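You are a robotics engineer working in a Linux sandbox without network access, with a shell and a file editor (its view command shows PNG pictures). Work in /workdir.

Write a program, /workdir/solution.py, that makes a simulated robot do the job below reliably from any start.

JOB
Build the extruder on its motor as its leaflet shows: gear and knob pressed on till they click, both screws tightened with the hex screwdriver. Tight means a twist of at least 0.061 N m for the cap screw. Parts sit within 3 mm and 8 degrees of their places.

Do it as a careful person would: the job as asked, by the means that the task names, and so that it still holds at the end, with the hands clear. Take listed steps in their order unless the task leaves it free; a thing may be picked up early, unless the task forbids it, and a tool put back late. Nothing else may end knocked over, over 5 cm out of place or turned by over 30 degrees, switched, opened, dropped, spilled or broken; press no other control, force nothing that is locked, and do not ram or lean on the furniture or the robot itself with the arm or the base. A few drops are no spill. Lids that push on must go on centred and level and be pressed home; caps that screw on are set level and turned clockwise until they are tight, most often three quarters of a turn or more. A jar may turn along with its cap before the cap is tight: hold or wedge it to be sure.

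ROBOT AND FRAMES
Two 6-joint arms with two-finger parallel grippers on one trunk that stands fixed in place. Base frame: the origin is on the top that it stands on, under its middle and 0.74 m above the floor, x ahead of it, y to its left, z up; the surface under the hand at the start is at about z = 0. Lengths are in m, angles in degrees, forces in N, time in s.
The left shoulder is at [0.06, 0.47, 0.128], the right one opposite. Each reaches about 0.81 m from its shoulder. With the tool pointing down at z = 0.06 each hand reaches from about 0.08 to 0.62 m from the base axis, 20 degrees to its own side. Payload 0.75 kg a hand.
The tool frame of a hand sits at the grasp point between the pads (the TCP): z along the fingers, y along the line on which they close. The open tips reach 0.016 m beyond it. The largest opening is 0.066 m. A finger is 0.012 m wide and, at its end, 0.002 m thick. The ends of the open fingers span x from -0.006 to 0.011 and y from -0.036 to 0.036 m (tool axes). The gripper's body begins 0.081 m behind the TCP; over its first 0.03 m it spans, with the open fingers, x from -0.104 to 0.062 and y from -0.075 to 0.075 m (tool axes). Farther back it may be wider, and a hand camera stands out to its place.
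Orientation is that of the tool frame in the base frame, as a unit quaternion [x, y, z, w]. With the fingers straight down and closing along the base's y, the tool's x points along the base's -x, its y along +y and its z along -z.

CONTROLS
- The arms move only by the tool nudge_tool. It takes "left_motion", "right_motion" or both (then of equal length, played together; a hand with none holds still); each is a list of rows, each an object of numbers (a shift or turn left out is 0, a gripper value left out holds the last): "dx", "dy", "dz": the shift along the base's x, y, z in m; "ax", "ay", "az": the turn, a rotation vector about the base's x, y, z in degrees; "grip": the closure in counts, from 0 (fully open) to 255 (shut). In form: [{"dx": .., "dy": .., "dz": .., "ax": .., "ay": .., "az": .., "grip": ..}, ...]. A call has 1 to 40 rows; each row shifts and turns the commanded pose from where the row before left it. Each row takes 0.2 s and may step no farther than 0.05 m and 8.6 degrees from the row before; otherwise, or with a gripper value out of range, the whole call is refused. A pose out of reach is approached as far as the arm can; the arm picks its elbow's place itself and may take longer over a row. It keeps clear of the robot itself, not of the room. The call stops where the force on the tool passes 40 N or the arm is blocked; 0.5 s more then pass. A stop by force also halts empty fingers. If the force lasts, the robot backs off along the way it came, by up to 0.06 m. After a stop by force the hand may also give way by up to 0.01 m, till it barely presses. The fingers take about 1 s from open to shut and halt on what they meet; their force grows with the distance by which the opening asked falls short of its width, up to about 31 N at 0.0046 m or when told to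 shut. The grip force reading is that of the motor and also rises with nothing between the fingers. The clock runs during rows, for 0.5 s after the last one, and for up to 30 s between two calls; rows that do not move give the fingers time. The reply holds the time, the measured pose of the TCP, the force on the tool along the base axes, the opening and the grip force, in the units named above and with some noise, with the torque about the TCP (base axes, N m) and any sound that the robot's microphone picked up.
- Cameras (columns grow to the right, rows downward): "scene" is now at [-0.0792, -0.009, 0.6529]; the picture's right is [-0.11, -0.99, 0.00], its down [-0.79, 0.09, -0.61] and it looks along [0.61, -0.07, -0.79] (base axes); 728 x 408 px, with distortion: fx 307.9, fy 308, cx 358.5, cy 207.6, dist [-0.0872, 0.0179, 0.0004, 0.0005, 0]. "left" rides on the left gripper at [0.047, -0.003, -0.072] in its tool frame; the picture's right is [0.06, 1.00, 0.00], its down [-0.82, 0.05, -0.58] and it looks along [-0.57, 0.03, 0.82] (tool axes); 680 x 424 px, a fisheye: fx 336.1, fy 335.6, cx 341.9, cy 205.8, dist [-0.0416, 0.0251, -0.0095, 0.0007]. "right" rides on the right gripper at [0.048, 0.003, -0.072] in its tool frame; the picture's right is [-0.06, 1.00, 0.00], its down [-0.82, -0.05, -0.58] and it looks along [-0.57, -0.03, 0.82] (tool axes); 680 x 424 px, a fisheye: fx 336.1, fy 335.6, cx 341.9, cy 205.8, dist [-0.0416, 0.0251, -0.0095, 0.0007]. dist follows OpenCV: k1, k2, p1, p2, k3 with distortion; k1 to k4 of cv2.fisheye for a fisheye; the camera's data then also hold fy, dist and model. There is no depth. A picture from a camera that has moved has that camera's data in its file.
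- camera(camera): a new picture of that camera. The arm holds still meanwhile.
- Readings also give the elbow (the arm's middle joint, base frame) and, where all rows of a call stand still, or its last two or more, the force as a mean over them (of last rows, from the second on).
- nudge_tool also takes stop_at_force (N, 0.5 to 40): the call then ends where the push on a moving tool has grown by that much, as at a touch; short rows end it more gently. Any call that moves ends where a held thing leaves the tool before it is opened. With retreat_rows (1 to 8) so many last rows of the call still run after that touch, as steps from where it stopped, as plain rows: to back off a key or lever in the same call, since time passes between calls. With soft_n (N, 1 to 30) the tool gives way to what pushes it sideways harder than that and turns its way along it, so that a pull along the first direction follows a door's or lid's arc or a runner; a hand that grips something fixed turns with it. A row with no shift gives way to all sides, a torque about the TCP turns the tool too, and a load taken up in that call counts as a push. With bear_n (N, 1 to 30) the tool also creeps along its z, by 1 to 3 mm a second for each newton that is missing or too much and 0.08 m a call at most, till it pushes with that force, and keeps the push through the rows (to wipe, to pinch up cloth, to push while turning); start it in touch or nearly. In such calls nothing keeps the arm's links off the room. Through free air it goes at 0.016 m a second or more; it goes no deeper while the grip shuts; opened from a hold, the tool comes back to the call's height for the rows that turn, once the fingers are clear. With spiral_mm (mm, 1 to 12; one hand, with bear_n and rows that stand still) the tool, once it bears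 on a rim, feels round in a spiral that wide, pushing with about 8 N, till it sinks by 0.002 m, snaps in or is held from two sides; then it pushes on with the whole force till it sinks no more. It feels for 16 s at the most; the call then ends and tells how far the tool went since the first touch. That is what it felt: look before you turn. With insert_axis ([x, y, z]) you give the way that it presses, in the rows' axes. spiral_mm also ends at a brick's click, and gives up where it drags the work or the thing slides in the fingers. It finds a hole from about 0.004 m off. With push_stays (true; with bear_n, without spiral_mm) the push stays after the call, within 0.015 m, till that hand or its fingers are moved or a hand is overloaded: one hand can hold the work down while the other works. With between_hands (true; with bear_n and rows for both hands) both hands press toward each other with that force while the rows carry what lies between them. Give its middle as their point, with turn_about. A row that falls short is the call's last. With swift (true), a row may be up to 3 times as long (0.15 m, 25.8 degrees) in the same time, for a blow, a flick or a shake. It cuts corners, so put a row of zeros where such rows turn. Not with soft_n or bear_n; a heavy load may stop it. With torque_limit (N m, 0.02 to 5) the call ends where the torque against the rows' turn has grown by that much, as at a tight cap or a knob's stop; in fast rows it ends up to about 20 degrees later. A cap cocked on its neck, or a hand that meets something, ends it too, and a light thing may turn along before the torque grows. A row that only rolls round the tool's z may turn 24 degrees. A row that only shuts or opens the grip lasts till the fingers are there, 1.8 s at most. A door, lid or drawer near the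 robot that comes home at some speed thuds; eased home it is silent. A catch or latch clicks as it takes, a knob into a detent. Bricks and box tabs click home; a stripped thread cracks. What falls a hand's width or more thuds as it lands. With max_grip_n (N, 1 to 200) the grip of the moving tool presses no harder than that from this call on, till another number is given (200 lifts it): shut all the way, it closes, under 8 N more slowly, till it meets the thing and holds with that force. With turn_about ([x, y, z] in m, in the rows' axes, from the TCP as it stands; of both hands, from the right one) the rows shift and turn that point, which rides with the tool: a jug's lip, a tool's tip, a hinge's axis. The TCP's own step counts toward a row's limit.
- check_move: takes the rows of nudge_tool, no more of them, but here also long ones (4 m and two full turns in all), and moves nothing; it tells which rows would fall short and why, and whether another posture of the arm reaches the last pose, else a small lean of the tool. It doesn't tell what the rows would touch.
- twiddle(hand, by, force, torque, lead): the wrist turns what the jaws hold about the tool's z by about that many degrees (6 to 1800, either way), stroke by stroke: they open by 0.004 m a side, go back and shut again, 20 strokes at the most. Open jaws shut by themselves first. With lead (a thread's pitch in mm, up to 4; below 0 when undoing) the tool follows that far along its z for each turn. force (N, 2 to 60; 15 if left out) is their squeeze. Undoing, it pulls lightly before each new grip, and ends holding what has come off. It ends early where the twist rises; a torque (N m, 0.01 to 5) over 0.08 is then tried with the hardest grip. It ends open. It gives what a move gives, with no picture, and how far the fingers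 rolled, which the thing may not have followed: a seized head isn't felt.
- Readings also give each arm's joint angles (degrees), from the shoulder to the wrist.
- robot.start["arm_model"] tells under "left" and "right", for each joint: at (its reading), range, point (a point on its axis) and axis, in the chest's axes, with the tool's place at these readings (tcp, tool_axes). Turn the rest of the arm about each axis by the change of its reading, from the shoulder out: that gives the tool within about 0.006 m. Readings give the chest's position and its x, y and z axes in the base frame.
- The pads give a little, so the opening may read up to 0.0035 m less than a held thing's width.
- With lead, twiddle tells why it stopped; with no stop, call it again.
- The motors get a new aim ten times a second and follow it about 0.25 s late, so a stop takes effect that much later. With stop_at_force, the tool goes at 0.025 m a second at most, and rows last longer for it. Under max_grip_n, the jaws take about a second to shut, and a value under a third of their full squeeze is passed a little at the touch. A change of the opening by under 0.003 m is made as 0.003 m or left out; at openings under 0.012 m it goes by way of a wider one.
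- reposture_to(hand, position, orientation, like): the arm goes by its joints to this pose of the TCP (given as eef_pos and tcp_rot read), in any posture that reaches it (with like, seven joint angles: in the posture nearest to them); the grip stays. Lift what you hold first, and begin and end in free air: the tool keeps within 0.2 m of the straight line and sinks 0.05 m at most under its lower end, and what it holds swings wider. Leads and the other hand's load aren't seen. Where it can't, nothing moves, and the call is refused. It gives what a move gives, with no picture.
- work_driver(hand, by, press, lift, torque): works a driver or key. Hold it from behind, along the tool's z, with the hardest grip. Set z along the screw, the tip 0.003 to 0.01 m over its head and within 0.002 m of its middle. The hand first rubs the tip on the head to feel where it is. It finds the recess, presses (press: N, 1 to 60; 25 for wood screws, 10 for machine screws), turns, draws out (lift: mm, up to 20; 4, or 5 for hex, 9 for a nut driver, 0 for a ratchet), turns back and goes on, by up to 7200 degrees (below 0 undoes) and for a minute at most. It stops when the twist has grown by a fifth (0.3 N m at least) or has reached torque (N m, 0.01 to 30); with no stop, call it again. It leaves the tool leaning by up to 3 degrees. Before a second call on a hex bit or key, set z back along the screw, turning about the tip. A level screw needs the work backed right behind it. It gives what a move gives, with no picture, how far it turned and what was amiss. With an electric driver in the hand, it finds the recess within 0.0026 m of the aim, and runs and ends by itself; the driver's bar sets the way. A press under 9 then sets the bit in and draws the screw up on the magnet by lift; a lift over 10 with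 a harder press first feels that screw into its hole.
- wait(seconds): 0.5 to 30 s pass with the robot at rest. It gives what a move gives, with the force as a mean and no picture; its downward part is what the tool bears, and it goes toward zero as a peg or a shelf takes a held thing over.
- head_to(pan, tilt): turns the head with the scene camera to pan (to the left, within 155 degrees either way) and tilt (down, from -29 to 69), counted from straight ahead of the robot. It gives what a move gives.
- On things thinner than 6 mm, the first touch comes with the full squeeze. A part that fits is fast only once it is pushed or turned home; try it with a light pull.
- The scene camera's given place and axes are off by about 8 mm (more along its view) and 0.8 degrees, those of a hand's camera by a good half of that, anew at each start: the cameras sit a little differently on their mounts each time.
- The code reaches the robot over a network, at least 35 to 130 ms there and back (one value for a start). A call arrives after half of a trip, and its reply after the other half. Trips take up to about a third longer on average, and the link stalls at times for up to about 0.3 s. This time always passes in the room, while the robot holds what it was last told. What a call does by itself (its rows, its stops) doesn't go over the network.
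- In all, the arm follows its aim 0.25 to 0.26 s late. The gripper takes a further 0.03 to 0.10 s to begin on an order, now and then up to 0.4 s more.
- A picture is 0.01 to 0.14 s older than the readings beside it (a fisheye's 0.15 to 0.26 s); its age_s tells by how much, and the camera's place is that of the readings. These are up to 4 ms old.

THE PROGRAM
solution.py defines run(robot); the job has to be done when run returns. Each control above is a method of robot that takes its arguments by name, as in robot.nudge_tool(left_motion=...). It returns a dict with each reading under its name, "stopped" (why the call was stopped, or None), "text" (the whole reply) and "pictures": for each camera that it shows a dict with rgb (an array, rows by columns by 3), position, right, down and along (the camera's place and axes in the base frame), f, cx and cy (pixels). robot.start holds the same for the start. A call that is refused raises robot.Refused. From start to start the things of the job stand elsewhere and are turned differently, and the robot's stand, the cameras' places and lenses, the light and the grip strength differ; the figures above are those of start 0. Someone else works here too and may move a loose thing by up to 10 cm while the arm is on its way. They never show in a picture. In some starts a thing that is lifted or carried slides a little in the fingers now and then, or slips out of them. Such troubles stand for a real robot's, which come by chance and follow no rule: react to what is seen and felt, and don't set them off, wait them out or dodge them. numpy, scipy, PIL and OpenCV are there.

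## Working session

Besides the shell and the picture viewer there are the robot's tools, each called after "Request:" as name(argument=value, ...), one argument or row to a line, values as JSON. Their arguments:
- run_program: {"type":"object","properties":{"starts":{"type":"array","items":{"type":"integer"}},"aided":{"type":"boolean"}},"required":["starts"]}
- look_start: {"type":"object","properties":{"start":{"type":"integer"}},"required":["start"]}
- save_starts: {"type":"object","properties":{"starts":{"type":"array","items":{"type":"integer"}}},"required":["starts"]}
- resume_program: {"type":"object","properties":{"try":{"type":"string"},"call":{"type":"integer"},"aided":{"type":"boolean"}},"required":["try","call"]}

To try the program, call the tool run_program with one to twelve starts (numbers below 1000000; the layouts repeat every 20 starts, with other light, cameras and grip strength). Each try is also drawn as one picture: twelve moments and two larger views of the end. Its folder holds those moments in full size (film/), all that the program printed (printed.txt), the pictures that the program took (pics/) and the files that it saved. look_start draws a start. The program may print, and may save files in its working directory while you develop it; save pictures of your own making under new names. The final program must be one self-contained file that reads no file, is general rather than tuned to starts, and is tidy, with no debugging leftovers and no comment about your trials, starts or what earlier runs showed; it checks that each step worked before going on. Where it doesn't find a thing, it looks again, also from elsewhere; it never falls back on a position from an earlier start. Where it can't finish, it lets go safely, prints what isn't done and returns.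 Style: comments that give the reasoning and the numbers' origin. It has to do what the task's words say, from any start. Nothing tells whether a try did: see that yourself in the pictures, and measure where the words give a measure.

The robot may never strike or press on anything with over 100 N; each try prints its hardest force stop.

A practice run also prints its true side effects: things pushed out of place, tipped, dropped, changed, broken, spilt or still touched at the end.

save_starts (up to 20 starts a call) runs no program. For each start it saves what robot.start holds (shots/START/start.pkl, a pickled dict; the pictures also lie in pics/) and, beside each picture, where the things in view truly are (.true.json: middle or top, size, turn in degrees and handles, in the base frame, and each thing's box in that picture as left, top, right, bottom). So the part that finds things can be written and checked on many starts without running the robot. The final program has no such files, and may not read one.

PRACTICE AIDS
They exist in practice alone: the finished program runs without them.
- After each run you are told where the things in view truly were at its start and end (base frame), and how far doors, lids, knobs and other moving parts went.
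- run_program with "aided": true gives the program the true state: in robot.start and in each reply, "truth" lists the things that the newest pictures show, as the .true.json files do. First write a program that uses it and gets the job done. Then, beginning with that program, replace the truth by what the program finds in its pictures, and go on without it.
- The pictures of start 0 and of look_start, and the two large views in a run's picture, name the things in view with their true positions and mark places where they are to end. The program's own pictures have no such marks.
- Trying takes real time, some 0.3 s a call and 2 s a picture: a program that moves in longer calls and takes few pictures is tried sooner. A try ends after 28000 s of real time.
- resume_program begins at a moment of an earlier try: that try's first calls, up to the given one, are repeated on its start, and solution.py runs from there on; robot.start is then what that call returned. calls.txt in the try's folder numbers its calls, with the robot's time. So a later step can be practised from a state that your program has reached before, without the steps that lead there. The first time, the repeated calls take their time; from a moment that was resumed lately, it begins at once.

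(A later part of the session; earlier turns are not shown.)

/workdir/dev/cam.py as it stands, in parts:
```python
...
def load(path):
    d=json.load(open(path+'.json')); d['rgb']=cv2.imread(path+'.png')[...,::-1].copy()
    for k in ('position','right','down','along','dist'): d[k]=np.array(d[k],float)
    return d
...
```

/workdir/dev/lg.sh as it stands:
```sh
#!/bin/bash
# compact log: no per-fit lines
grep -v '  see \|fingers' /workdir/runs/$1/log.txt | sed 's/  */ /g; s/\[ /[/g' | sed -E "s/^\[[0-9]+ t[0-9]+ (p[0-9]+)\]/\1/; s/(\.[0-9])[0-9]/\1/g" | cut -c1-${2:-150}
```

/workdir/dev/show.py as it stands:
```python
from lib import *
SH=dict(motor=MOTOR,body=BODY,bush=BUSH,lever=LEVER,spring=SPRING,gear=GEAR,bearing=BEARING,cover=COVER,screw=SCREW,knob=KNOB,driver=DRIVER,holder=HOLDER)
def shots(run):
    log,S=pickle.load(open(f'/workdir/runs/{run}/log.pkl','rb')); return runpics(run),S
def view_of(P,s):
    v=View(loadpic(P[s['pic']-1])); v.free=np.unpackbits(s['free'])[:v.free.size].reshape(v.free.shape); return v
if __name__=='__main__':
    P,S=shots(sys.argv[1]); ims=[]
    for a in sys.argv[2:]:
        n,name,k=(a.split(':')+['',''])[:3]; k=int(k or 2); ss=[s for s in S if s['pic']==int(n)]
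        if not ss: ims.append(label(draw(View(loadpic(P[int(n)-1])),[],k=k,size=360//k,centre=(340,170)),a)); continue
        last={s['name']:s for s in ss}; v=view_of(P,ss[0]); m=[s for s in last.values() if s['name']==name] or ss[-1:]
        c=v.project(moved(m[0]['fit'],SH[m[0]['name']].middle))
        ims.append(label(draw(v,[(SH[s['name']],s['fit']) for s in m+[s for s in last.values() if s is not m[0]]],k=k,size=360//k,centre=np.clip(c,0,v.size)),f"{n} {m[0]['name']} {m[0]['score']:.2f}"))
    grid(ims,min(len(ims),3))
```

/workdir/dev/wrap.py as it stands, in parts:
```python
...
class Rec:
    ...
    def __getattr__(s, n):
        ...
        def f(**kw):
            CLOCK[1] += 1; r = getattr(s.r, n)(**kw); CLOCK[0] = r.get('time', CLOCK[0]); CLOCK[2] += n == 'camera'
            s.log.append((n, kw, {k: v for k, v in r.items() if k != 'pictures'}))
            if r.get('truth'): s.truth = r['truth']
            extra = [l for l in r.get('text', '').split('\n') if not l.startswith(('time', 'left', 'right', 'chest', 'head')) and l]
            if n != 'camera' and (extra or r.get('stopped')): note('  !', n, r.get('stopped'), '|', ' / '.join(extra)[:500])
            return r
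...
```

Request:
run_program(
  starts=[0,5,3,6],
)

```text
start 0: the program ran to its end; ended at 1668 s after 1148 calls; force stops 6, the hardest at 47 N; side effects: none; picture: runs/018_start0/film.png
truly, at the start (base frame, m): extruder body middle [0.194, 0.198, 0.011], turned 122.0 degrees; pivot bush middle [0.176, -0.125, 0.008], turned -98.0 degrees; tension lever middle [0.178, -0.06, 0.007], turned 172.0 degrees; idler bearing middle [0.347, -0.175, 0.004], turned 35.0 degrees; extruder cover middle [0.258, 0.056, 0.007], turned -93.0 degrees; pressure spring middle [0.293, -0.184, 0.005], turned 12.0 degrees; cap screw middle [0.345, -0.25, 0.022], turned 90.0 degrees; cap screw middle [0.345, -0.284, 0.022], turned 90.0 degrees; drive gear middle [0.194, 0.001, 0.007], turned -158.0 degrees; feed knob middle [0.307, -0.401, 0.007], turned 174.0 degrees; hex screwdriver middle [0.343, -0.331, 0.076], turned -90.0 degrees; extruder leaflet middle [0.508, 0.002, 0.133], turned -94.0 degrees; spent cartridge middle [0.292, 0.286, 0.028], turned -78.0 degrees; spring rest middle [0.245, -0.32, 0.003], turned -90.0 degrees; fan hood middle [0.39, 0.38, 0.02], turned -96.0 degrees; new cartridge middle [0.261, 0.383, 0.028], turned -155.0 degrees
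truly, at the end (base frame, m): extruder body middle [0.29, -0.079, 0.071], turned -90.0 degrees; pivot bush middle [0.314, -0.103, 0.074], turned 34.0 degrees; tension lever middle [0.318, -0.133, 0.068], turned 79.0 degrees; idler bearing middle [0.347, -0.175, 0.004], turned 35.0 degrees; extruder cover middle [0.258, 0.056, 0.007], turned -93.0 degrees; pressure spring middle [0.295, -0.059, 0.072], turned 90.0 degrees; cap screw middle [0.345, -0.25, 0.022], turned 90.0 degrees; cap screw middle [0.345, -0.284, 0.022], turned 90.0 degrees; drive gear middle [0.232, -0.099, 0.008], turned -105.0 degrees; feed knob middle [0.307, -0.401, 0.007], turned 174.0 degrees; hex screwdriver middle [0.343, -0.331, 0.076], turned -90.0 degrees; new cartridge middle [0.261, 0.383, 0.028], turned -155.0 degrees; spent cartridge middle [0.292, 0.286, 0.028], turned -78.0 degrees; spring rest middle [0.245, -0.32, 0.003], turned -90.0 degrees; fan hood middle [0.39, 0.38, 0.02], turned -96.0 degrees; filter tub middle [0.28, 0.54, 0.033], turned -90.0 degrees
Trying again to put in the gear: the gear has turned in the fingers
Trying again to put in the gear: the gear does not go in
Trying again to put in the gear: the gear does not go in
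Trying again to put in the gear: the gear does not go in
Trying again to press the gear on: the gear does not click
Trying again to press the gear on: the gear does not click
Trying again to press the gear on: the gear does not click
Trying again to press the gear on: the gear does not click
Trying again to press the gear on: the gear does not click
Trying again to press the gear on: the gear does not click
Trying again to press the gear on: the gear does not click
Giving up at step 8: could not press the gear on.
sim 1668 s, 1148 calls, 135 pictures, cpu 74 s

start 5: the program ran to its end; ended at 1760 s after 1117 calls; force stops 0; side effects: none; picture: runs/018_start5/film.png
truly, at the start (base frame, m): extruder body middle [0.414, -0.122, 0.011], turned -161.0 degrees; pivot bush middle [0.336, 0.194, 0.008], turned 156.0 degrees; tension lever middle [0.207, 0.241, 0.007], turned 134.0 degrees; idler bearing middle [0.378, 0.144, 0.004], turned 22.0 degrees; extruder cover middle [0.35, 0.065, 0.007], turned -163.0 degrees; pressure spring middle [0.246, -0.211, 0.005], turned 21.0 degrees; cap screw middle [0.395, -0.2, 0.022], turned 90.0 degrees; cap screw middle [0.395, -0.234, 0.022], turned 90.0 degrees; drive gear middle [0.525, -0.276, 0.007], turned -105.0 degrees; feed knob middle [0.144, -0.06, 0.007], turned -67.0 degrees; hex screwdriver middle [0.393, -0.281, 0.076], turned -90.0 degrees; extruder leaflet middle [0.569, 0.098, 0.133], turned -90.0 degrees; spring rest middle [0.295, -0.27, 0.003], turned -90.0 degrees; spent cartridge middle [0.342, 0.335, 0.028], turned -78.0 degrees; new cartridge middle [0.311, 0.433, 0.028], turned -155.0 degrees; fan hood middle [0.44, 0.43, 0.02], turned -96.0 degrees
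truly, at the end (base frame, m): extruder body middle [0.339, -0.03, 0.071], turned -88.0 degrees; tension lever middle [0.354, -0.025, 0.073], turned -90.0 degrees; idler bearing middle [0.378, 0.144, 0.004], turned 22.0 degrees; extruder cover middle [0.35, 0.065, 0.007], turned -163.0 degrees; pressure spring middle [0.345, -0.009, 0.071], turned -88.0 degrees; cap screw middle [0.395, -0.2, 0.022], turned 90.0 degrees; cap screw middle [0.395, -0.234, 0.022], turned 90.0 degrees; drive gear middle [0.169, 0.019, 0.007], turned 97.0 degrees; feed knob middle [0.144, -0.06, 0.007], turned -67.0 degrees; spent cartridge middle [0.342, 0.335, 0.028], turned -78.0 degrees; new cartridge middle [0.311, 0.433, 0.028], turned -155.0 degrees; hex screwdriver middle [0.393, -0.281, 0.076], turned -90.0 degrees; fan hood middle [0.44, 0.43, 0.02], turned -96.0 degrees; filter tub middle [0.33, 0.59, 0.033], turned -90.0 degrees; spring rest middle [0.295, -0.27, 0.003], turned -90.0 degrees
Trying again to put in the gear: the gear slipped out of the fingers
Trying again to put in the gear: the gear slipped out of the fingers
Trying again to put in the gear: the gear has turned in the fingers
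Trying again to put in the gear: the gear has turned in the fingers
Trying again to put in the gear: the gear does not go in
Trying again to put in the gear: the gear does not go in
Trying again to put in the gear: the gear does not go in
Giving up at step 7: could not put in the gear.
sim 1760 s, 1117 calls, 146 pictures, cpu 89 s

start 3: the program ran to its end; ended at 1807 s after 1214 calls; force stops 0; side effects: none; picture: runs/018_start3/film.png
truly, at the start (base frame, m): extruder body middle [0.446, 0.072, 0.011], turned 121.0 degrees; pivot bush middle [0.457, -0.104, 0.008], turned 7.0 degrees; tension lever middle [0.358, 0.242, 0.007], turned -79.0 degrees; idler bearing middle [0.459, -0.162, 0.004], turned 175.0 degrees; extruder cover middle [0.451, 0.371, 0.007], turned -153.0 degrees; pressure spring middle [0.376, 0.172, 0.005], turned -122.0 degrees; cap screw middle [0.395, -0.1, 0.022], turned 90.0 degrees; cap screw middle [0.395, -0.134, 0.022], turned 90.0 degrees; drive gear middle [0.448, 0.199, 0.007], turned -101.0 degrees; feed knob middle [0.275, -0.116, 0.007], turned -11.0 degrees; hex screwdriver middle [0.393, -0.181, 0.076], turned -90.0 degrees; spent cartridge middle [0.342, 0.436, 0.028], turned -78.0 degrees; spring rest middle [0.295, -0.17, 0.003], turned -90.0 degrees; fan hood middle [0.44, 0.53, 0.02], turned -96.0 degrees; new cartridge middle [0.311, 0.533, 0.028], turned -155.0 degrees; extruder leaflet middle [0.611, 0.077, 0.133], turned -92.0 degrees
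truly, at the end (base frame, m): extruder body middle [0.341, 0.07, 0.071], turned -91.0 degrees; pivot bush middle [0.364, 0.047, 0.074], turned -1.0 degrees; tension lever middle [0.355, 0.075, 0.073], turned -92.0 degrees; idler bearing middle [0.459, -0.162, 0.004], turned 175.0 degrees; extruder cover middle [0.451, 0.371, 0.007], turned -153.0 degrees; pressure spring middle [0.246, 0.026, 0.006], turned 29.0 degrees; cap screw middle [0.395, -0.1, 0.022], turned 90.0 degrees; cap screw middle [0.395, -0.134, 0.022], turned 90.0 degrees; drive gear middle [0.448, 0.199, 0.007], turned -101.0 degrees; feed knob middle [0.275, -0.116, 0.007], turned -11.0 degrees; spent cartridge middle [0.342, 0.436, 0.028], turned -78.0 degrees; hex screwdriver middle [0.393, -0.181, 0.076], turned -90.0 degrees; new cartridge middle [0.311, 0.533, 0.028], turned -155.0 degrees; spring rest middle [0.295, -0.17, 0.003], turned -90.0 degrees; fan hood middle [0.44, 0.53, 0.02], turned -96.0 degrees
Trying again to put in the bush: the bush is not where it was
Trying again to put in the bush: the bush has turned in the fingers
Trying again to put in the spring: the spring does not go in
Trying again to put in the spring: the spring does not go in
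Trying again to put in the spring: the spring does not go in
Trying again to put in the spring: the spring does not go in
Trying again to put in the spring: the spring does not go in
Trying again to put in the spring: the spring does not go in
Trying again to put in the spring: the spring does not go in
Giving up at step 5: could not put in the spring.
sim 1807 s, 1214 calls, 148 pictures, cpu 73 s

start 6: the program ran to its end; ended at 725 s after 445 calls; force stops 7, the hardest at 53 N; side effects: none; picture: runs/018_start6/film.png
truly, at the start (base frame, m): extruder body middle [0.271, 0.151, 0.011], turned -93.0 degrees; pivot bush middle [0.21, -0.183, 0.008], turned -41.0 degrees; tension lever middle [0.137, 0.203, 0.007], turned 122.0 degrees; idler bearing middle [0.363, -0.08, 0.004], turned -64.0 degrees; extruder cover middle [0.468, 0.233, 0.007], turned 152.0 degrees; pressure spring middle [0.379, 0.034, 0.005], turned -168.0 degrees; cap screw middle [0.345, -0.15, 0.022], turned 90.0 degrees; cap screw middle [0.345, -0.184, 0.022], turned 90.0 degrees; drive gear middle [0.238, 0.009, 0.007], turned 7.0 degrees; feed knob middle [0.181, -0.059, 0.007], turned -99.0 degrees; hex screwdriver middle [0.343, -0.231, 0.076], turned -90.0 degrees; extruder leaflet middle [0.538, -0.104, 0.133], turned -92.0 degrees; spring rest middle [0.245, -0.22, 0.003], turned -90.0 degrees; spent cartridge middle [0.292, 0.385, 0.028], turned -78.0 degrees; new cartridge middle [0.261, 0.483, 0.028], turned -155.0 degrees; fan hood middle [0.39, 0.48, 0.02], turned -96.0 degrees
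truly, at the end (base frame, m): extruder body middle [0.29, 0.02, 0.071], turned -90.0 degrees; pivot bush middle [0.354, -0.017, 0.005], turned 64.0 degrees; tension lever middle [0.304, 0.025, 0.073], turned -90.0 degrees; idler bearing middle [0.363, -0.08, 0.004], turned -64.0 degrees; extruder cover middle [0.468, 0.233, 0.007], turned 152.0 degrees; pressure spring middle [0.295, 0.041, 0.071], turned -92.0 degrees; cap screw middle [0.345, -0.15, 0.022], turned 90.0 degrees; cap screw middle [0.345, -0.184, 0.022], turned 90.0 degrees; drive gear middle [0.29, 0.02, 0.074], turned -7.0 degrees; feed knob middle [0.181, -0.059, 0.007], turned -99.0 degrees; hex screwdriver middle [0.343, -0.231, 0.076], turned -90.0 degrees; spent cartridge middle [0.292, 0.385, 0.028], turned -78.0 degrees; new cartridge middle [0.261, 0.483, 0.028], turned -155.0 degrees; spring rest middle [0.245, -0.22, 0.003], turned -90.0 degrees; fan hood middle [0.39, 0.48, 0.02], turned -96.0 degrees; filter tub middle [0.28, 0.64, 0.033], turned -90.0 degrees
Trying again to put in the body: the body is not where it was
Trying again to put in the bush: the bush has turned in the fingers
Trying again to put in the bearing: stopped in row 20 (right hand): the force on the tool passed its limit at 53 N (the readings are from after the stop); the commanded pose is now the measured one
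Trying again to put in the bearing: stopped in row 21 (right hand): the force on the tool passed its limit at 40 N (the readings are from after the stop); the commanded pose is now the measured one
Trying again to put in the bearing: stopped in row 20 (right hand): the force on the tool passed its limit at 40 N (the readings are from after the stop); the commanded pose is now the measured one
Trying again to put in the bearing: stopped in row 20 (right hand): the force on the tool passed its limit at 40 N (the readings are from after the stop); the commanded pose is now the measured one
Trying again to put in the bearing: stopped in row 20 (right hand): the force on the tool passed its limit at 40 N (the readings are from after the stop); the commanded pose is now the measured one
Trying again to put in the bearing: stopped in row 20 (right hand): the force on the tool passed its limit at 40 N (the readings are from after the stop); the commanded pose is now the measured one
Trying again to put in the bearing: stopped in row 20 (right hand): the force on the tool passed its limit at 40 N (the readings are from after the stop); the commanded pose is now the measured one
Giving up at step 10: could not put in the bearing.
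sim 725 s, 445 calls, 84 pictures, cpu 56 s
```

```bash
cd /workdir; dev/lg.sh 018_start6 170 | grep -v CHECKPOINT | head -130
```

```text
p0 STEP 0 find the motor
p1 fixture motor [0.8 0.7 0.4 0.4 0.3 0.3] [299.0 24.9 1.8 0.7 0.0 0.6]
p1 fixture holder [0.3 0.2 0.2 0.2 0.2 0.2] [506.9 -564.6 -10.5 -0.7 0.1 -141.5 ]
p2 ends [0.795298730213825, 0.1446398800679532]
p3 ends [0.710157570349517, 0.19308354935606]
p4 ends [0.717626353479605, 0.1562736460256]
p5 ends [0.758740148531547, 0.258077912777297]
p6 ends [0.630379284816847, 0.1962439780289288]
p7 ends [0.780540733560419, 0.1538924854600528]
p8 ends [0.799304461283173, 0.1820044035282505]
p9 ends [0.685365386557047, 0.1658427795780825]
p9 eye [-3.9 2.9 -1.9 0.1 0.6 -0.1] motor [299.2 21.0 0.0 0.0 -0.2 0.4] holder [497.2 -561.0 -0. 0. -0. -141.4]
p9 STEP 1 put in the body
p11 lead body (0, 0, 0) 0.6 0.9
p11 PLAN body left 0.4 best put 0.3 lean 0.0
p12 SETBACK put in the body the body is not where it was
p13 lead body (0, 0, 0) 0.7 0.9
p13 PLAN body left 0.4 best put 0.3 lean 0.0
p14 settled 3 [-0.0 0.7 0.3]
p16 took body [-0.1 0.5 -0.1 0. -0.0 0.1] width 58.0
p17 held [0.0 0.1 -8.1 -0.0 0.0 0.0] 58.0
p18 settled 4 [0.2 -0.6 -0.5]
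p19 grip [0.2 0.1 -8.4 0.0 0.0 0.0] doubt [0.3 0.2 0.5 0.1 0.1 0.1]
p19 settled 1 [0.2 -0.0 0.5 ]
p19 lower 0.2 lag 0.2 push 4.2
p19 lowered [0.9 0.0 0.2 -0.0 -0.2 -0.1]
p20 placed body [0.0 0.2 0.2 0. -0.0 -0.1]
p20 STEP 2 put in the bush
p22 lead bush (0, 0, 0) 0.3 0.5
p22 lead spring (0, 0, 0) 0.3 0.6
p22 lead gear (0, 0, 0) 0.6 0.8
p23 lead bush (0, 0, 0) 0.7 0.6
p23 lead spring (0, 0, 0) 0.2 0.3
p23 lead gear (0, 0, 0) 0.2 0.3
p23 lead bush (0, 90, 0) 0.3 0.4
p23 lead gear (0, 90, 0) 0.2 0.3
p23 PLAN bush right 1.0 best put 0.8 lean 0.0
p24 settled 1 [-0.3 -0.8 -1.1]
p26 took bush [-0.2 0.9 1.2 -0.1 0.0 0.2] width 9.3
p27 held [0.0 -0.0 -6.0 0.0 -0.2 -0. ] 9.3
p29 settled 1 [-0.1 -0.0 0.1 ]
p30 grip [-12.7 -1.0 9.5 -0.0 -31.6 -0.0] doubt [0.3 0.4 1.5 0.8 0.5 0.6]
p30 settled 1 [0.0 -0.2 0.8]
p30 lower -0.4 lag 0.8 push 1.1
p30 lowered [1.4 -0.9 -0.4 -0.0 -0.7 -0.1]
p33 placed bush [0.9 -4.3 -1.2 0.2 0.2 -0. ]
p33 STEP 3 put in the lever
p35 lead lever (0, 0, 0) 0.6 0.8
p35 PLAN lever left 4.1 best put 2.9 lean 0.0
p36 settled 5 [-0.5 -0.3 0.3]
p38 took lever [-0.6 0.2 -0.0 -0.0 0.0 -0.3 ] width 16.7
p39 held [-0.3 0.1 -2.8 0.2 1.2 0.3] 16.7
p40 settled 2 [0.4 0.2 0.4]
p41 grip [-0.3 0.1 -2.9 0.1 1.9 0.3] doubt [0.2 0.3 0.5 0.2 0.2 0.1]
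p41 settled 3 [0.3 0.2 0.1]
p41 lower 0.6 lag 2.1 push 6.0
p41 lowered [1.1 0.1 0.6 -0.1 -0.0 0.1]
p42 placed lever [0.7 0.2 0.2 -0.0 -0.0 -0.1]
p42 STEP 4 straighten the lever
p42 STEP 5 put in the spring
p44 lead spring (0, 0, 0) 0.2 0.5
p44 lead gear (0, 0, 0) 0.1 0.6
p44 lead gear (0, 90, 0) 0.4 0.5
p45 lead spring (0, 0, 0) 0.2 0.5
p45 lead gear (0, 0, 0) 0.2 0.6
p45 lead gear (0, 90, 0) 0.2 0.6
p46 lead spring (0, 0, 0) 0.4 0.6
p46 lead gear (0, 0, 0) 0.2 0.5
p46 lead gear (0, 90, 0) 0.4 0.5
p47 lead spring (0, 0, 0) 0.2 0.5
p47 lead gear (0, 0, 0) 0.2 0.6
p47 lead gear (0, 90, 0) 0.2 0.6
p49 lead spring (0, 0, 0) 0.2 0.5
p49 lead gear (0, 0, 0) 0.2 0.6
p49 lead gear (0, 90, 0) 0.2 0.6
p50 lead spring (0, 0, 0) 0.3 0.6
p50 lead gear (0, 0, 0) 0.7 0.8
p52 lead spring (0, 0, 0) 0.5 0.8
p52 lead gear (0, 0, 0) 0.3 0.5
p52 PLAN spring left 3.1 best put 2.7 lean 0.0
p53 settled 1 [0.4 0.5 -0.1]
p55 took spring [0.3 -0.9 0.2 -0.2 0.3 0.2] width 9.6
p56 held [-6.9 1.8 10.3 0.0 -4.4 -0.2] 9.6
p57 settled 2 [-0.2 0.1 -0.5]
p58 grip [-6.6 1.9 9.9 0.0 -4.0 -0.2] doubt [0.5 0.1 1.1 0.6 0.5 0.4]
p58 settled 3 [-0.3 0.1 0.1]
p58 lower -0.7 lag -0.7 push -0.2
p58 lowered [-0.9 0.0 1.7 -0.0 0.2 0.3]
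p59 placed spring [0.3 -0.0 -0.6 -0. 0. 0.9]
p59 STEP 6 straighten the lever
p59 STEP 7 put in the gear
p61 lead gear (0, 0, 0) 0.7 0.8
p61 PLAN gear left 2.0 best put 1.0 lean 12.0
p62 settled 1 [0.0 -0.4 0.0]
p64 took gear [-0.1 0.0 0.1 0.0 0.1 0.0] width 16.7
p65 held [-0.0 -0.2 -3.4 -0.2 -0.4 0.0] 16.7
p66 settled 1 [-0.3 0.4 0.2 ]
p67 grip [-0.0 -0.2 -3.2 -0.4 -0.6 0.0] doubt [0.3 0.1 0.5 0.3 0.4 0.5]
p67 settled 1 [-0.0 0.3 0.2]
p67 lower -0.7 lag -0.7 push 0.3
p67 lowered [0.6 -0.1 1.2 -0.1 -0.2 0.0]
p68 placed gear [-0.2 -0.3 1.6 0. -0.0 0. ]
p68 STEP 8 press the gear on
p69 before press [-0.1 -0.2 68.6 -0.0 -0.0 -15. ]
p69 settled 3 [-0.2 0.1 -0.8]
p69 lower 0.4 lag -0.4 push 2.4
p69 ! nudge_tool None | heard: snap
p69 pressed 18 [-0.4 0.2 -0.4 0.3 -0.6 0.0] [-1.4 2.3 16.8] ['snap']
p69 STEP 9 straighten the lever
p69 STEP 10 put in the bearing
p71 lead bearing (0, 0, 0) 0.1 0.1
p71 ! nudge_tool stopped in row 20 (right hand): the force on the tool passed its limit at 53 N (the readings are from after the stop); the commanded pose is now the meas
p71 ! wait None | stops so far: 1, the hardest at 53 N
p71 SETBACK put in the bearing stopped in row 20 (right hand): the force on the tool passed its limit at 53 N (the readings are from after the stop); the commanded pose i
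p71 ! nudge_tool None | stops so far: 1, the hardest at 53 N
p71 ! nudge_tool None | stops so far: 1, the hardest at 53 N
p71 ! head_to None | stops so far: 1, the hardest at 53 N
p71 ! wait None | stops so far: 1, the hardest at 53 N
p72 ! nudge_tool None | stops so far: 1, the hardest at 53 N
p72 ! nudge_tool None | stops so far: 1, the hardest at 53 N
p72 ! wait None | stops so far: 1, the hardest at 53 N
p73 lead bearing (0, 0, 0) 0.0 0.2
p73 ! nudge_tool None | stops so far: 1, the hardest at 53 N
p73 ! nudge_tool None | stops so far: 1, the hardest at 53 N
p73 ! nudge_tool None | stops so far: 1, the hardest at 53 N
p73 ! wait None | stops so far: 1, the hardest at 53 N
p74 lead bearing (0, 0, 0) 0.1 0.4
p74 ! nudge_tool None | stops so far: 1, the hardest at 53 N
p74 ! nudge_tool stopped in row 21 (right hand): the force on the tool passed its limit at 40 N (the readings are from after the stop); the commanded pose is now the meas
p74 ! wait None | stops so far: 2, the hardest at 53 N
```

```bash
cd /workdir; sed -i "s/if not l.startswith(('time', /if not l.startswith(('stops so far', 'time', /" dev/wrap.py; grep -E ' p(11|12|13|26|27|28|29|30|31|32|33|55|56|57)\]' runs/018_start6/log.txt | sed 's/  */ /g' | cut -c1-140; cd dev; python3 show.py 018_start6 26:bush:4 27:bush:4 28:bush:4 30:bush:4 55:spring:4 56:spring:4
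```

```text
[ 46 t92 p11] see body 0.64 430 m 0.96 [-0. 1.6 1.12 0.07 -0.29 -2.23] 1.7s
[ 46 t92 p11] lead body (0, 0, 0) 0.64 0.96
[ 46 t92 p11] see body 0.64 430 m 0.95 [ 0.05 0.02 1.14 0.08 -0.29 0.01] 0.1s
[ 46 t92 p11] PLAN body left 0.41 best put 0.38 lean 0.00
[ 50 t99 p12] see body 0.04 402 m -0.99 [ 0.85 1.44 0.49 0.03 0.06 -0.06] 0.1s
[ 50 t99 p12] SETBACK put in the body the body is not where it was
[ 55 t105 p13] see body 0.79 316 m 0.97 [ -0.89 -0.67 0.76 0.11 -0.22 -10.67] 0.6s
[ 55 t105 p13] lead body (0, 0, 0) 0.79 0.97
[ 55 t105 p13] see body 0.79 316 m 0.95 [ 0.06 0.02 0.73 0.08 -0.23 -0. ] 0.1s
[ 55 t105 p13] PLAN body left 0.40 best put 0.38 lean 0.00
[124 t198 p26] see bush 0.56 109 m 0.75 [ 0.19 -0.15 0.44 0.02 0.01 0. ] 0.0s
[125 t199 p26] took bush [-0.27 0.95 1.21 -0.17 0.04 0.21] width 9.30
[128 t201 p27] see bush 0.77 32 m 0.87 [ 0.08 -0.1 0.21 0.02 -0.08 -0. ] 0.0s
[128 t201 p27] held [ 0.07 -0.03 -6.03 0.05 -0.29 -0. ] 9.30
[131 t208 p28] see bush 0.83 31 m -0.04 [-0.15 -0.04 0.27 0.06 0.17 0. ] 0.0s
[131 t208 p28] see bush 0.87 31 m -0.05 [-0.44 0.05 0.98 0. -0.16 0. ] 0.0s
[131 t208 p28] see bush 0.70 29 m 0.17 [ 17.16 -5.32 -14.49 -7.66 -30.12 -0.03] 0.1s
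[131 t208 p28] see bush 0.70 29 m 0.17 [ 0.13 -0.08 -0.08 -0.06 -0.34 0.02] 0.0s
[131 t208 p28] see motor 0.71 231 m 0.00 [-0.06 -0.23 1.22 0.16 0.1 0.05] 0.1s
[131 t208 p28] see body 0.76 176 m 0.00 [-0.07 -0.07 0.48 -0.04 0.02 -0.11] 0.0s
[131 t208 p28] SETBACK put in the bush the bush has turned in the fingers
[136 t221 p29] see bush 0.68 28 m 0.96 [-0.12 0.06 0.37 0.05 0.28 -0. ] 0.0s
[136 t221 p29] see motor 0.48 22 m 0.00 [-0.11 -0.32 -0.02 -0.05 0.03 -0.06] 0.0s
[136 t221 p29] see body 0.80 50 m 0.00 [-0.5 0.25 0.05 -0.04 -0.02 -0.08] 0.0s
[138 t224 p29] settled 1 [-0.1 -0.07 0.1 ]
[140 t225 p30] see bush 0.75 29 m 0.94 [ 0. 0.01 0.17 -0.03 0.01 0. ] 0.0s
[140 t225 p30] see motor 0.31 26 m 0.00 [ 0.33 -0.17 0.12 -0.01 -0.05 0.03] 0.1s
[140 t225 p30] see body 0.79 49 m 0.00 [-0.04 -0.28 -0.08 0.01 -0.03 -0. ] 0.0s
[140 t225 p30] grip [-12.7 -1.01 9.51 -0.07 -31.67 -0.05] doubt [0.34 0.42 1.52 0.87 0.58 0.63]
[141 t228 p30] settled 1 [ 0.09 -0.28 0.88]
[150 t238 p30] lower -0.40 lag 0.82 push 1.12
[150 t238 p30] lowered [ 1.49 -0.94 -0.4 -0.02 -0.71 -0.11]
[155 t244 p31] see motor 0.78 278 m 0.00 [ 0.01 -0.6 0.22 -0.25 0.02 0.06] 0.1s
[155 t244 p31] see body 0.78 299 m 0.00 [-0.02 0.09 0.32 -0.14 -0.17 -0.24] 0.1s
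[155 t244 p31] see bush 0.21 48 m 0.00 [-0.05 -0.2 0. 0.03 -0.01 -0. ] 0.0s
[155 t244 p31] see bush 0.23 48 m 0.00 [-0.12 -0.47 0. 0.04 -0.01 -0. ] 0.0s
[159 t252 p32] see motor 0.72 379 m 0.00 [ 0.07 -0.27 0.1 0.02 0.01 -0.09] 0.1s
[159 t252 p32] see body 0.72 274 m 0.00 [ 0.07 -0.18 -0.01 0.09 0.01 -0.01] 0.0s
[159 t252 p32] see bush 0.07 101 m 0.00 [ 0.08 0.28 1.05 -0.03 0. 0.01] 0.0s
[159 t252 p32] see bush 0.08 75 m 0.00 [-0.4 0.6 0.09 -0.04 -0.02 0. ] 0.0s
[163 t257 p33] see motor 0.77 435 m 0.00 [-0.24 0.31 0.01 -0.02 -0.01 -0.11] 0.1s
[163 t257 p33] see body 0.75 336 m 0.00 [-0.08 0. -0.06 0.01 0.03 0.04] 0.0s
[163 t257 p33] see bush 0.05 100 m 0.00 [ 0.12 0.19 0.53 -0.02 -0. 0.01] 0.0s
[163 t257 p33] see bush 0.42 94 m 0.00 [ 3.78 -2.45 -1.23 -0. 0.44 0. ] 0.0s
[163 t257 p33] placed bush [ 0.91 -4.34 -1.22 0.28 0.29 -0. ]
[163 t257 p33] CHECKPOINT 3
[163 t257 p33] STEP 3 put in the lever
[269 t424 p55] see spring 0.46 133 m 0.69 [ 0.34 0.11 -0.12 0.02 0.02 0.17] 0.0s
[270 t425 p55] took spring [ 0.35 -0.9 0.26 -0.27 0.3 0.26] width 9.60
[273 t428 p56] see spring 0.42 72 m 0.36 [ 0.35 -1.63 0.38 0.51 0.11 -0.14] 0.0s
[273 t428 p56] see spring 0.66 75 m 0.39 [ 1.33 -3.27 -3.73 -7.2 -1.46 0.19] 0.1s
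[273 t428 p56] see spring 0.71 77 m 0.41 [ 1.87 -3.09 -8.67 2.87 0.61 0.03] 0.1s
[273 t428 p56] see spring 0.70 79 m 0.41 [ 0.08 -0.05 -0.13 0.01 0.01 0.11] 0.1s
[273 t428 p56] held [-6.96 1.82 10.36 0.04 -4.43 -0.28] 9.60
[276 t434 p57] see spring 0.54 79 m 0.67 [-0.27 0.19 0.66 0. 0.29 -0.09] 0.0s
[276 t434 p57] see motor 0.68 308 m 0.00 [-0.01 0.54 0.18 -0.05 -0. -0.03] 0.1s
[276 t434 p57] see body 0.77 212 m 0.00 [ 0.25 -0.05 0.03 0. 0.07 0.18] 0.0s
[276 t434 p57] see lever 0.61 157 m 0.00 [-0.02 -0.08 0.34 -0.05 -0.02 0.04] 0.0s
[279 t440 p57] settled 2 [-0.22 0.12 -0.54]
```

View /workdir/dev/a.png

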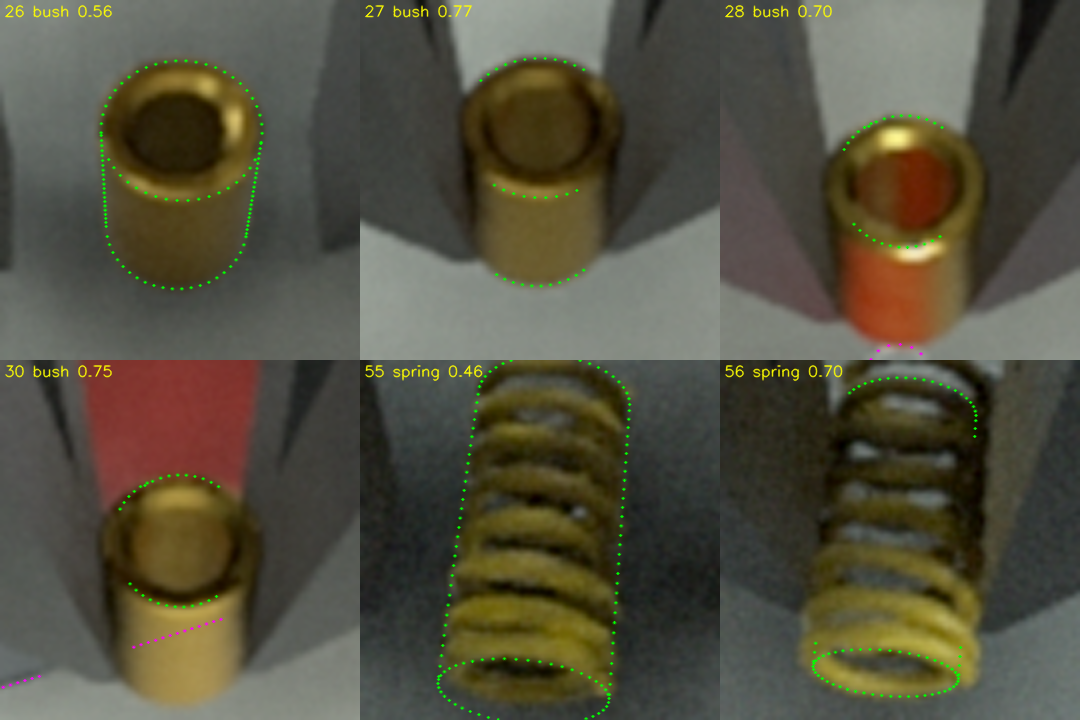

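```bash
cd /workdir; sed -i "s/grep -v '  see \\\\|fingers'/grep -v '  see \\\\|  fingers\\\\|stops so far: [0-9]*, the hardest at [0-9]* N\$\\\\|CHECKPOINT\\\\|   ends'/" dev/lg.sh; cat dev/lg.sh; dev/lg.sh 018_start5 140 | awk '/STEP 7/{f=1} f' | grep -v lead | head -48; echo; dev/lg.sh 018_start0 140 | awk '/STEP 7/{f=1} f' | grep -v lead | head -16; echo;  dev/lg.sh 018_start3 140 | awk '/STEP 5/{f=1} f' | grep -v lead | head -22; grep -h 'fixture\|eye' runs/018_*/log.txt
```

```text
#!/bin/bash
# compact log: no per-fit lines
grep -v '  see \|  fingers\|stops so far: [0-9]*, the hardest at [0-9]* N$\|CHECKPOINT\|   ends' /workdir/runs/$1/log.txt | sed 's/  */ /g; s/\[ /[/g' | sed -E "s/^\[[0-9]+ t[0-9]+ (p[0-9]+)\]/\1/; s/(\.[0-9])[0-9]/\1/g" | cut -c1-${2:-150}
p76 STEP 7 put in the gear
p78 PLAN gear right 0.9 best put 0.9 lean 0.0
p79 settled 5 [0.0 -0.2 0.8]
p81 took gear [0.1 0.0 -0.6 0.0 -0.1 0.3] width 16.3
p81 ! nudge_tool stopped in row 4 (right hand): the held thing left the tool; the commanded pose is now the measured one | stopped in row 4 
p81 SETBACK put in the gear the gear slipped out of the fingers
p83 PLAN gear right 0.9 best put 0.9 lean 0.0
p84 settled 4 [0.1 0.2 0.9]
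p86 took gear [1.3 1.0 0.3 -0.2 -0.0 -0.0] width 16.5
p87 held [-0.5 -0.2 -3.6 -0.1 -0.6 0.0] 16.5
p87 ! nudge_tool stopped in row 7 (right hand): the held thing left the tool; the commanded pose is now the measured one | stopped in row 7 
p87 SETBACK put in the gear the gear slipped out of the fingers
p89 PLAN gear right 1.0 best put 0.9 lean 0.0
p90 settled 4 [-0.5 0.2 -0.0]
p92 took gear [-0.0 -0.0 0.6 0.1 0.1 -0.1 ] width 15.9
p93 held [-0.3 0.2 -3.5 0.1 -0.4 0. ] 15.9
p94 settled 5 [0.0 0.5 -0.1]
p95 grip [-1.1 0.2 -3.7 0.5 -9.2 -0.0] doubt [0.5 0.2 1.4 0.4 0.7 0.6]
p95 settled 4 [0.0 -0.0 0.3]
p95 lower 28.6 lag 3.4 push 11.0
p95 lowered [0.2 0.5 30.6 0.3 0.0 -0.1]
p96 SETBACK put in the gear the gear has turned in the fingers
p97 settled 2 [-0.0 -0.2 -0.6]
p98 grip [-7.7 -0.2 5.4 0.6 -39.7 -0.1] doubt [0.2 0.2 1.2 0.5 0.7 0.6]
p98 settled 4 [0.2 0.1 0.1]
p98 lower 18.3 lag 2.8 push 7.2
p98 lowered [-0.7 0.2 20.3 0.4 0.6 -0.0]
p99 grip [-7.8 -0.2 5.5 0.6 -39.9 -0.1] doubt [0.3 0.2 1.1 0.6 1.2 0.7 ]
p99 settled 3 [0.0 -0.1 1.1]
p99 lower 18.1 lag 2.5 push 5.5
p99 lowered [-0.3 0.6 20.1 0.2 0.5 -0.0]
p100 grip [-8.0 -0.2 5.7 0.5 -40.2 -0.1] doubt [0.3 0.2 1.0 0.6 1.3 0.7]
p100 settled 9 [-0.7 -0.3 0.5 ]
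p100 lower 17.8 lag 3.0 push 6.3
p100 lowered [-0.4 0.0 19.8 0.5 0.2 -0.0]
p101 grip [-8.0 -0.3 5.5 0.5 -38.4 -0.1] doubt [0.3 0.2 0.9 0.5 1.1 0.7]
p101 settled 4 [-0.1 0.0 -0.4]
p101 lower 17.9 lag 6.3 push 7.5
p101 lowered [-0.5 1.6 19.9 0.5 0.5 -0.1]
p102 grip [-8.1 -0.3 5.5 0.4 -38.3 -0.2 ] doubt [0.3 0.2 0.9 0.6 1.4 0.7]
p102 settled 9 [0.6 -0.2 -0.2]
p102 lower 17.8 lag 4.0 push 4.4
p102 lowered [0.1 0.0 19.8 0.3 0.2 0.0]
p103 grip [-8.2 -0.3 5.5 0.4 -39.4 -0.2] doubt [0.4 0.2 0.8 0.6 1.5 0.7]
p103 settled 4 [-0.1 -0.5 -1.0]
p103 lower 17.9 lag 1.8 push 5.4
p103 lowered [0.3 -0.4 19.9 0.0 0.2 0.1]
p104 grip [-8.2 -0.4 5.6 0.4 -40. -0.2] doubt [0.3 0.2 0.8 0.6 1.3 0.7]

p54 STEP 7 put in the gear
p56 PLAN gear right 1.2 best put 1.1 lean 0.0
p57 settled 3 [-0.5 -0.1 -0.5]
p59 took gear [0.9 0.3 0.9 0.0 0.0 -0.1] width 15.6
p60 held [-0.0 -0.3 -3.5 -0.1 -0.8 0.0] 15.6
p61 SETBACK put in the gear the gear has turned in the fingers
p62 settled 2 [0.1 -0.4 0.1]
p63 grip [-7.8 -0.4 8.5 -0.3 -35.1 0.0] doubt [0.2 0.2 1.2 0.5 0.6 0.6]
p63 settled 1 [0.2 0.3 0.5 ]
p63 lower 17.9 lag 2.1 push 6.3
p63 lowered [-0.1 -0.3 19.9 -0.2 -0.0 0.0]
p64 grip [-7.8 -0.3 8.6 -0.3 -35.5 0.0] doubt [0.2 0.2 1.1 0.6 0.7 0.6]
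p64 settled 11 [-0.0 -0.2 -0.0]
p64 lower 18.0 lag 4.0 push 9.7
p64 lowered [-0.1 0.5 20.0 -0.4 0.0 0.0]
p65 grip [-7.9 -0.3 8.6 -0.3 -35.4 0.0] doubt [0.2 0.2 1.0 0.6 0.7 0.7 ]

p48 STEP 5 put in the spring
p51 PLAN spring left 3.7 best put 3.6 lean 0.0
p52 settled 3 [0.4 0.6 -0.1]
p54 took spring [0.1 -0.0 0.6 -0.1 -0.1 0.1] width 9.7
p55 held [-1.4 -0.1 1.4 -0.0 1.1 -0.1] 9.7
p56 settled 2 [0.2 0.7 -0.7]
p57 grip [-1.6 0.1 1.6 0.0 1.1 -0.0] doubt [0.6 0.1 1.0 0.6 0.4 0.3]
p57 settled 1 [0.1 0.4 0.0]
p57 lower 5.0 lag 2.8 push 6.3
p57 lowered [1.2 -1.6 7.3 -0.5 -0.2 -0.1]
p58 grip [-1.6 0.1 1.5 0.0 3.1 0.0] doubt [0.5 0.1 0.9 0.6 0.6 0.3]
p58 settled 3 [0.1 0.2 0.1]
p58 lower 5.4 lag 3.1 push 5.0
p58 lowered [1.0 -1.3 7.8 -0.4 -0.1 0.2]
p59 grip [-1.6 0.2 1.5 0.0 3.2 0.0] doubt [0.5 0.1 0.8 0.6 0.6 0.3]
p59 settled 2 [-0.1 0.1 0.3]
p59 lower 4.7 lag 2.3 push 7.1
p59 lowered [0.7 -2.0 6.9 -0.0 -0.0 -0.1]
p60 grip [-1.7 0.2 1.4 0.0 4.6 0.1] doubt [0.5 0.1 0.8 0.6 0.6 0.3]
p60 settled 2 [0.0 -0.3 -0.1]
p60 lower 5.2 lag 3.3 push 5.4
p60 lowered [1.2 -1.9 7.5 -0.2 -0.5 -0.3]
[  5 t8 p1] fixture motor [0.81 0.75 0.52 0.5  0.41 0.39] [275.16 -83.28  13.43   0.07  -0.01  -0.19]
[  5 t8 p1] fixture holder [0.87 0.46 0.45 0.32 0.31 0.29] [ 330.3  -334.56   12.82   -0.11    0.2    -0.2 ]
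[ 38 t82 p9] eye [-4.3  -0.26  8.99  0.34 -0.    0.14] motor [286.95 -80.21   0.    -0.05  -0.19  -0.48] holder [ 341.81 -334.33    0.     -0.01    0.     -0.29]
[  5 t8 p1] fixture motor [0.85 0.8  0.48 0.48 0.31 0.3 ] [336.04  80.39  -7.99   0.27   0.15   0.24]
[  5 t8 p1] fixture holder [0.84 0.44 0.34 0.28 0.24 0.23] [ 385.93 -168.21   -0.61   -0.11    0.05    0.07]
[ 38 t79 p9] eye [ 7.47 -6.22  1.54  0.33  0.27 -0.21] motor [342.59  69.21  -0.     0.02   0.03   0.53] holder [ 399.33 -179.76    0.01   -0.01   -0.01    0.48]
[  5 t8 p1] fixture motor [0.82 0.77 0.56 0.51 0.4  0.39] [333.75 -14.06   1.67   0.78   0.12  -0.52]
[  5 t8 p1] fixture holder [0.87 0.46 0.35 0.31 0.29 0.26] [ 384.54 -262.93    1.41    0.41   -0.03   -1.17]
[ 38 t80 p9] eye [ 7.74 -1.65  5.64  0.48  0.78 -0.32] motor [343.64 -31.15  -0.01   0.16  -0.26  -0.23] holder [ 397.05 -282.02    0.     -0.     -0.     -0.95]
[  5 t7 p1] fixture motor [0.8  0.76 0.49 0.48 0.36 0.35] [299.05  24.93   1.87   0.73   0.05   0.69]
[  5 t7 p1] fixture holder [0.33 0.28 0.26 0.26 0.25 0.24] [ 506.91 -564.68  -10.55   -0.79    0.16 -141.5 ]
[ 38 t81 p9] eye [-3.92  2.96 -1.93  0.14  0.63 -0.18] motor [299.21  21.08   0.01   0.02  -0.2    0.45] holder [ 497.22 -561.02   -0.      0.     -0.   -141.45]
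```

```bash
cd /workdir/dev; python3 show.py 018_start5 92:gear:3 93:gear:3 94:gear:3 95:gear:3 96:gear:3 98:gear:3; cp a.png a1.png; python3 show.py 018_start0 60:gear:3 61:gear:3 63:gear:3; cp a.png a2.png; python3 -c "
import cv2,numpy as np
cv2.imwrite('a.png',cv2.resize(np.vstack([cv2.imread('a1.png'),cv2.imread('a2.png')]),None,fx=.85,fy=.85,interpolation=cv2.INTER_AREA))"; grep -E ' p(93|94|95|96)\].*gear' ../runs/018_start5/log.txt | sed 's/  */ /g' | cut -c1-140;  grep -E ' p(60|61)\].*gear' ../runs/018_start0/log.txt | sed 's/  */ /g' | cut -c1-140; python3 -c "
import json
j=json.load(open('../shots/0/pics/000_scene.true.json'))
for t in (j if isinstance(j,list) else j['things']): print(t['name'],t.get('size'))"
```

```text
[468 t743 p93] see gear 0.50 112 m 0.80 [ 0.59 0.12 -0.08 -0.28 -0.43 -0. ] 0.0s
[471 t748 p94] see gear 0.56 112 m 0.41 [ 0.17 -0.16 -0.24 -0.46 -0.21 -0.01] 0.0s
[471 t748 p94] see gear 0.59 112 m 0.42 [ 0.44 -0.42 -0.85 -0.87 -0.65 -0.02] 0.1s
[471 t748 p94] see gear 0.59 113 m 0.42 [ 0.54 -0.5 -1.17 -0.94 -0.51 -0.01] 0.2s
[471 t748 p94] see gear 0.59 112 m 0.42 [ 0.44 -0.42 -0.85 -0.87 -0.65 -0.02] 0.1s
[479 t762 p95] see gear 0.48 111 m 0.34 [ 0.06 -0.04 -0.12 -0.27 -0.08 -0. ] 0.0s
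[479 t762 p95] see gear 0.52 111 m 0.39 [ 1.94 -1.04 0.28 -4.21 -7.3 -0.06] 0.1s
[489 t777 p96] see gear 0.55 111 m 0.27 [-1.45 0.51 -0.29 1.98 3.7 0.02] 0.0s
[489 t777 p96] see gear 0.58 110 m 0.26 [-1.62 0.6 -0.04 2.2 3.92 0.02] 0.1s
[489 t777 p96] see gear 0.51 101 m 0.44 [ 8.91 -5.45 -9.02 -15.17 -26.64 -0.13] 0.2s
[489 t777 p96] SETBACK put in the gear the gear has turned in the fingers
[297 t448 p60] see gear 0.46 109 m 0.72 [ 0.43 -0.08 0.02 0.73 -0.53 -0.01] 0.0s
[300 t456 p61] see gear 0.47 108 m 0.26 [ 0.03 -0.05 -0.13 0.01 0.09 0. ] 0.1s
[300 t456 p61] see gear 0.55 110 m 0.29 [-0.71 0.13 -2.44 -0.26 -0.55 0. ] 0.1s
[300 t456 p61] see gear 0.51 94 m 0.43 [-11.97 3.35 -7.86 9.1 33.6 -0.2 ] 0.2s
[300 t456 p61] see gear 0.55 100 m 0.44 [ 1.06 -0.46 1.37 -0.42 -1.79 -0.01] 0.1s
[300 t456 p61] SETBACK put in the gear the gear has turned in the fingers
extruder body [0.059, 0.059, 0.022]
pivot bush [0.011, 0.011, 0.016]
tension lever [0.075, 0.038, 0.014]
idler bearing [0.022, 0.022, 0.007]
extruder cover [0.059, 0.059, 0.014]
pressure spring [0.011, 0.023, 0.011]
cap screw [0.008, 0.008, 0.035]
cap screw [0.008, 0.008, 0.035]
drive gear [0.018, 0.018, 0.014]
feed knob [0.028, 0.028, 0.014]
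hex screwdriver [0.028, 0.024, 0.143]
extruder leaflet [0.42, 0.193, 0.265]
spent cartridge [0.05, 0.054, 0.056]
spring rest [0.028, 0.032, 0.005]
fan hood [0.134, 0.062, 0.04]
new cartridge [0.05, 0.054, 0.056]
```

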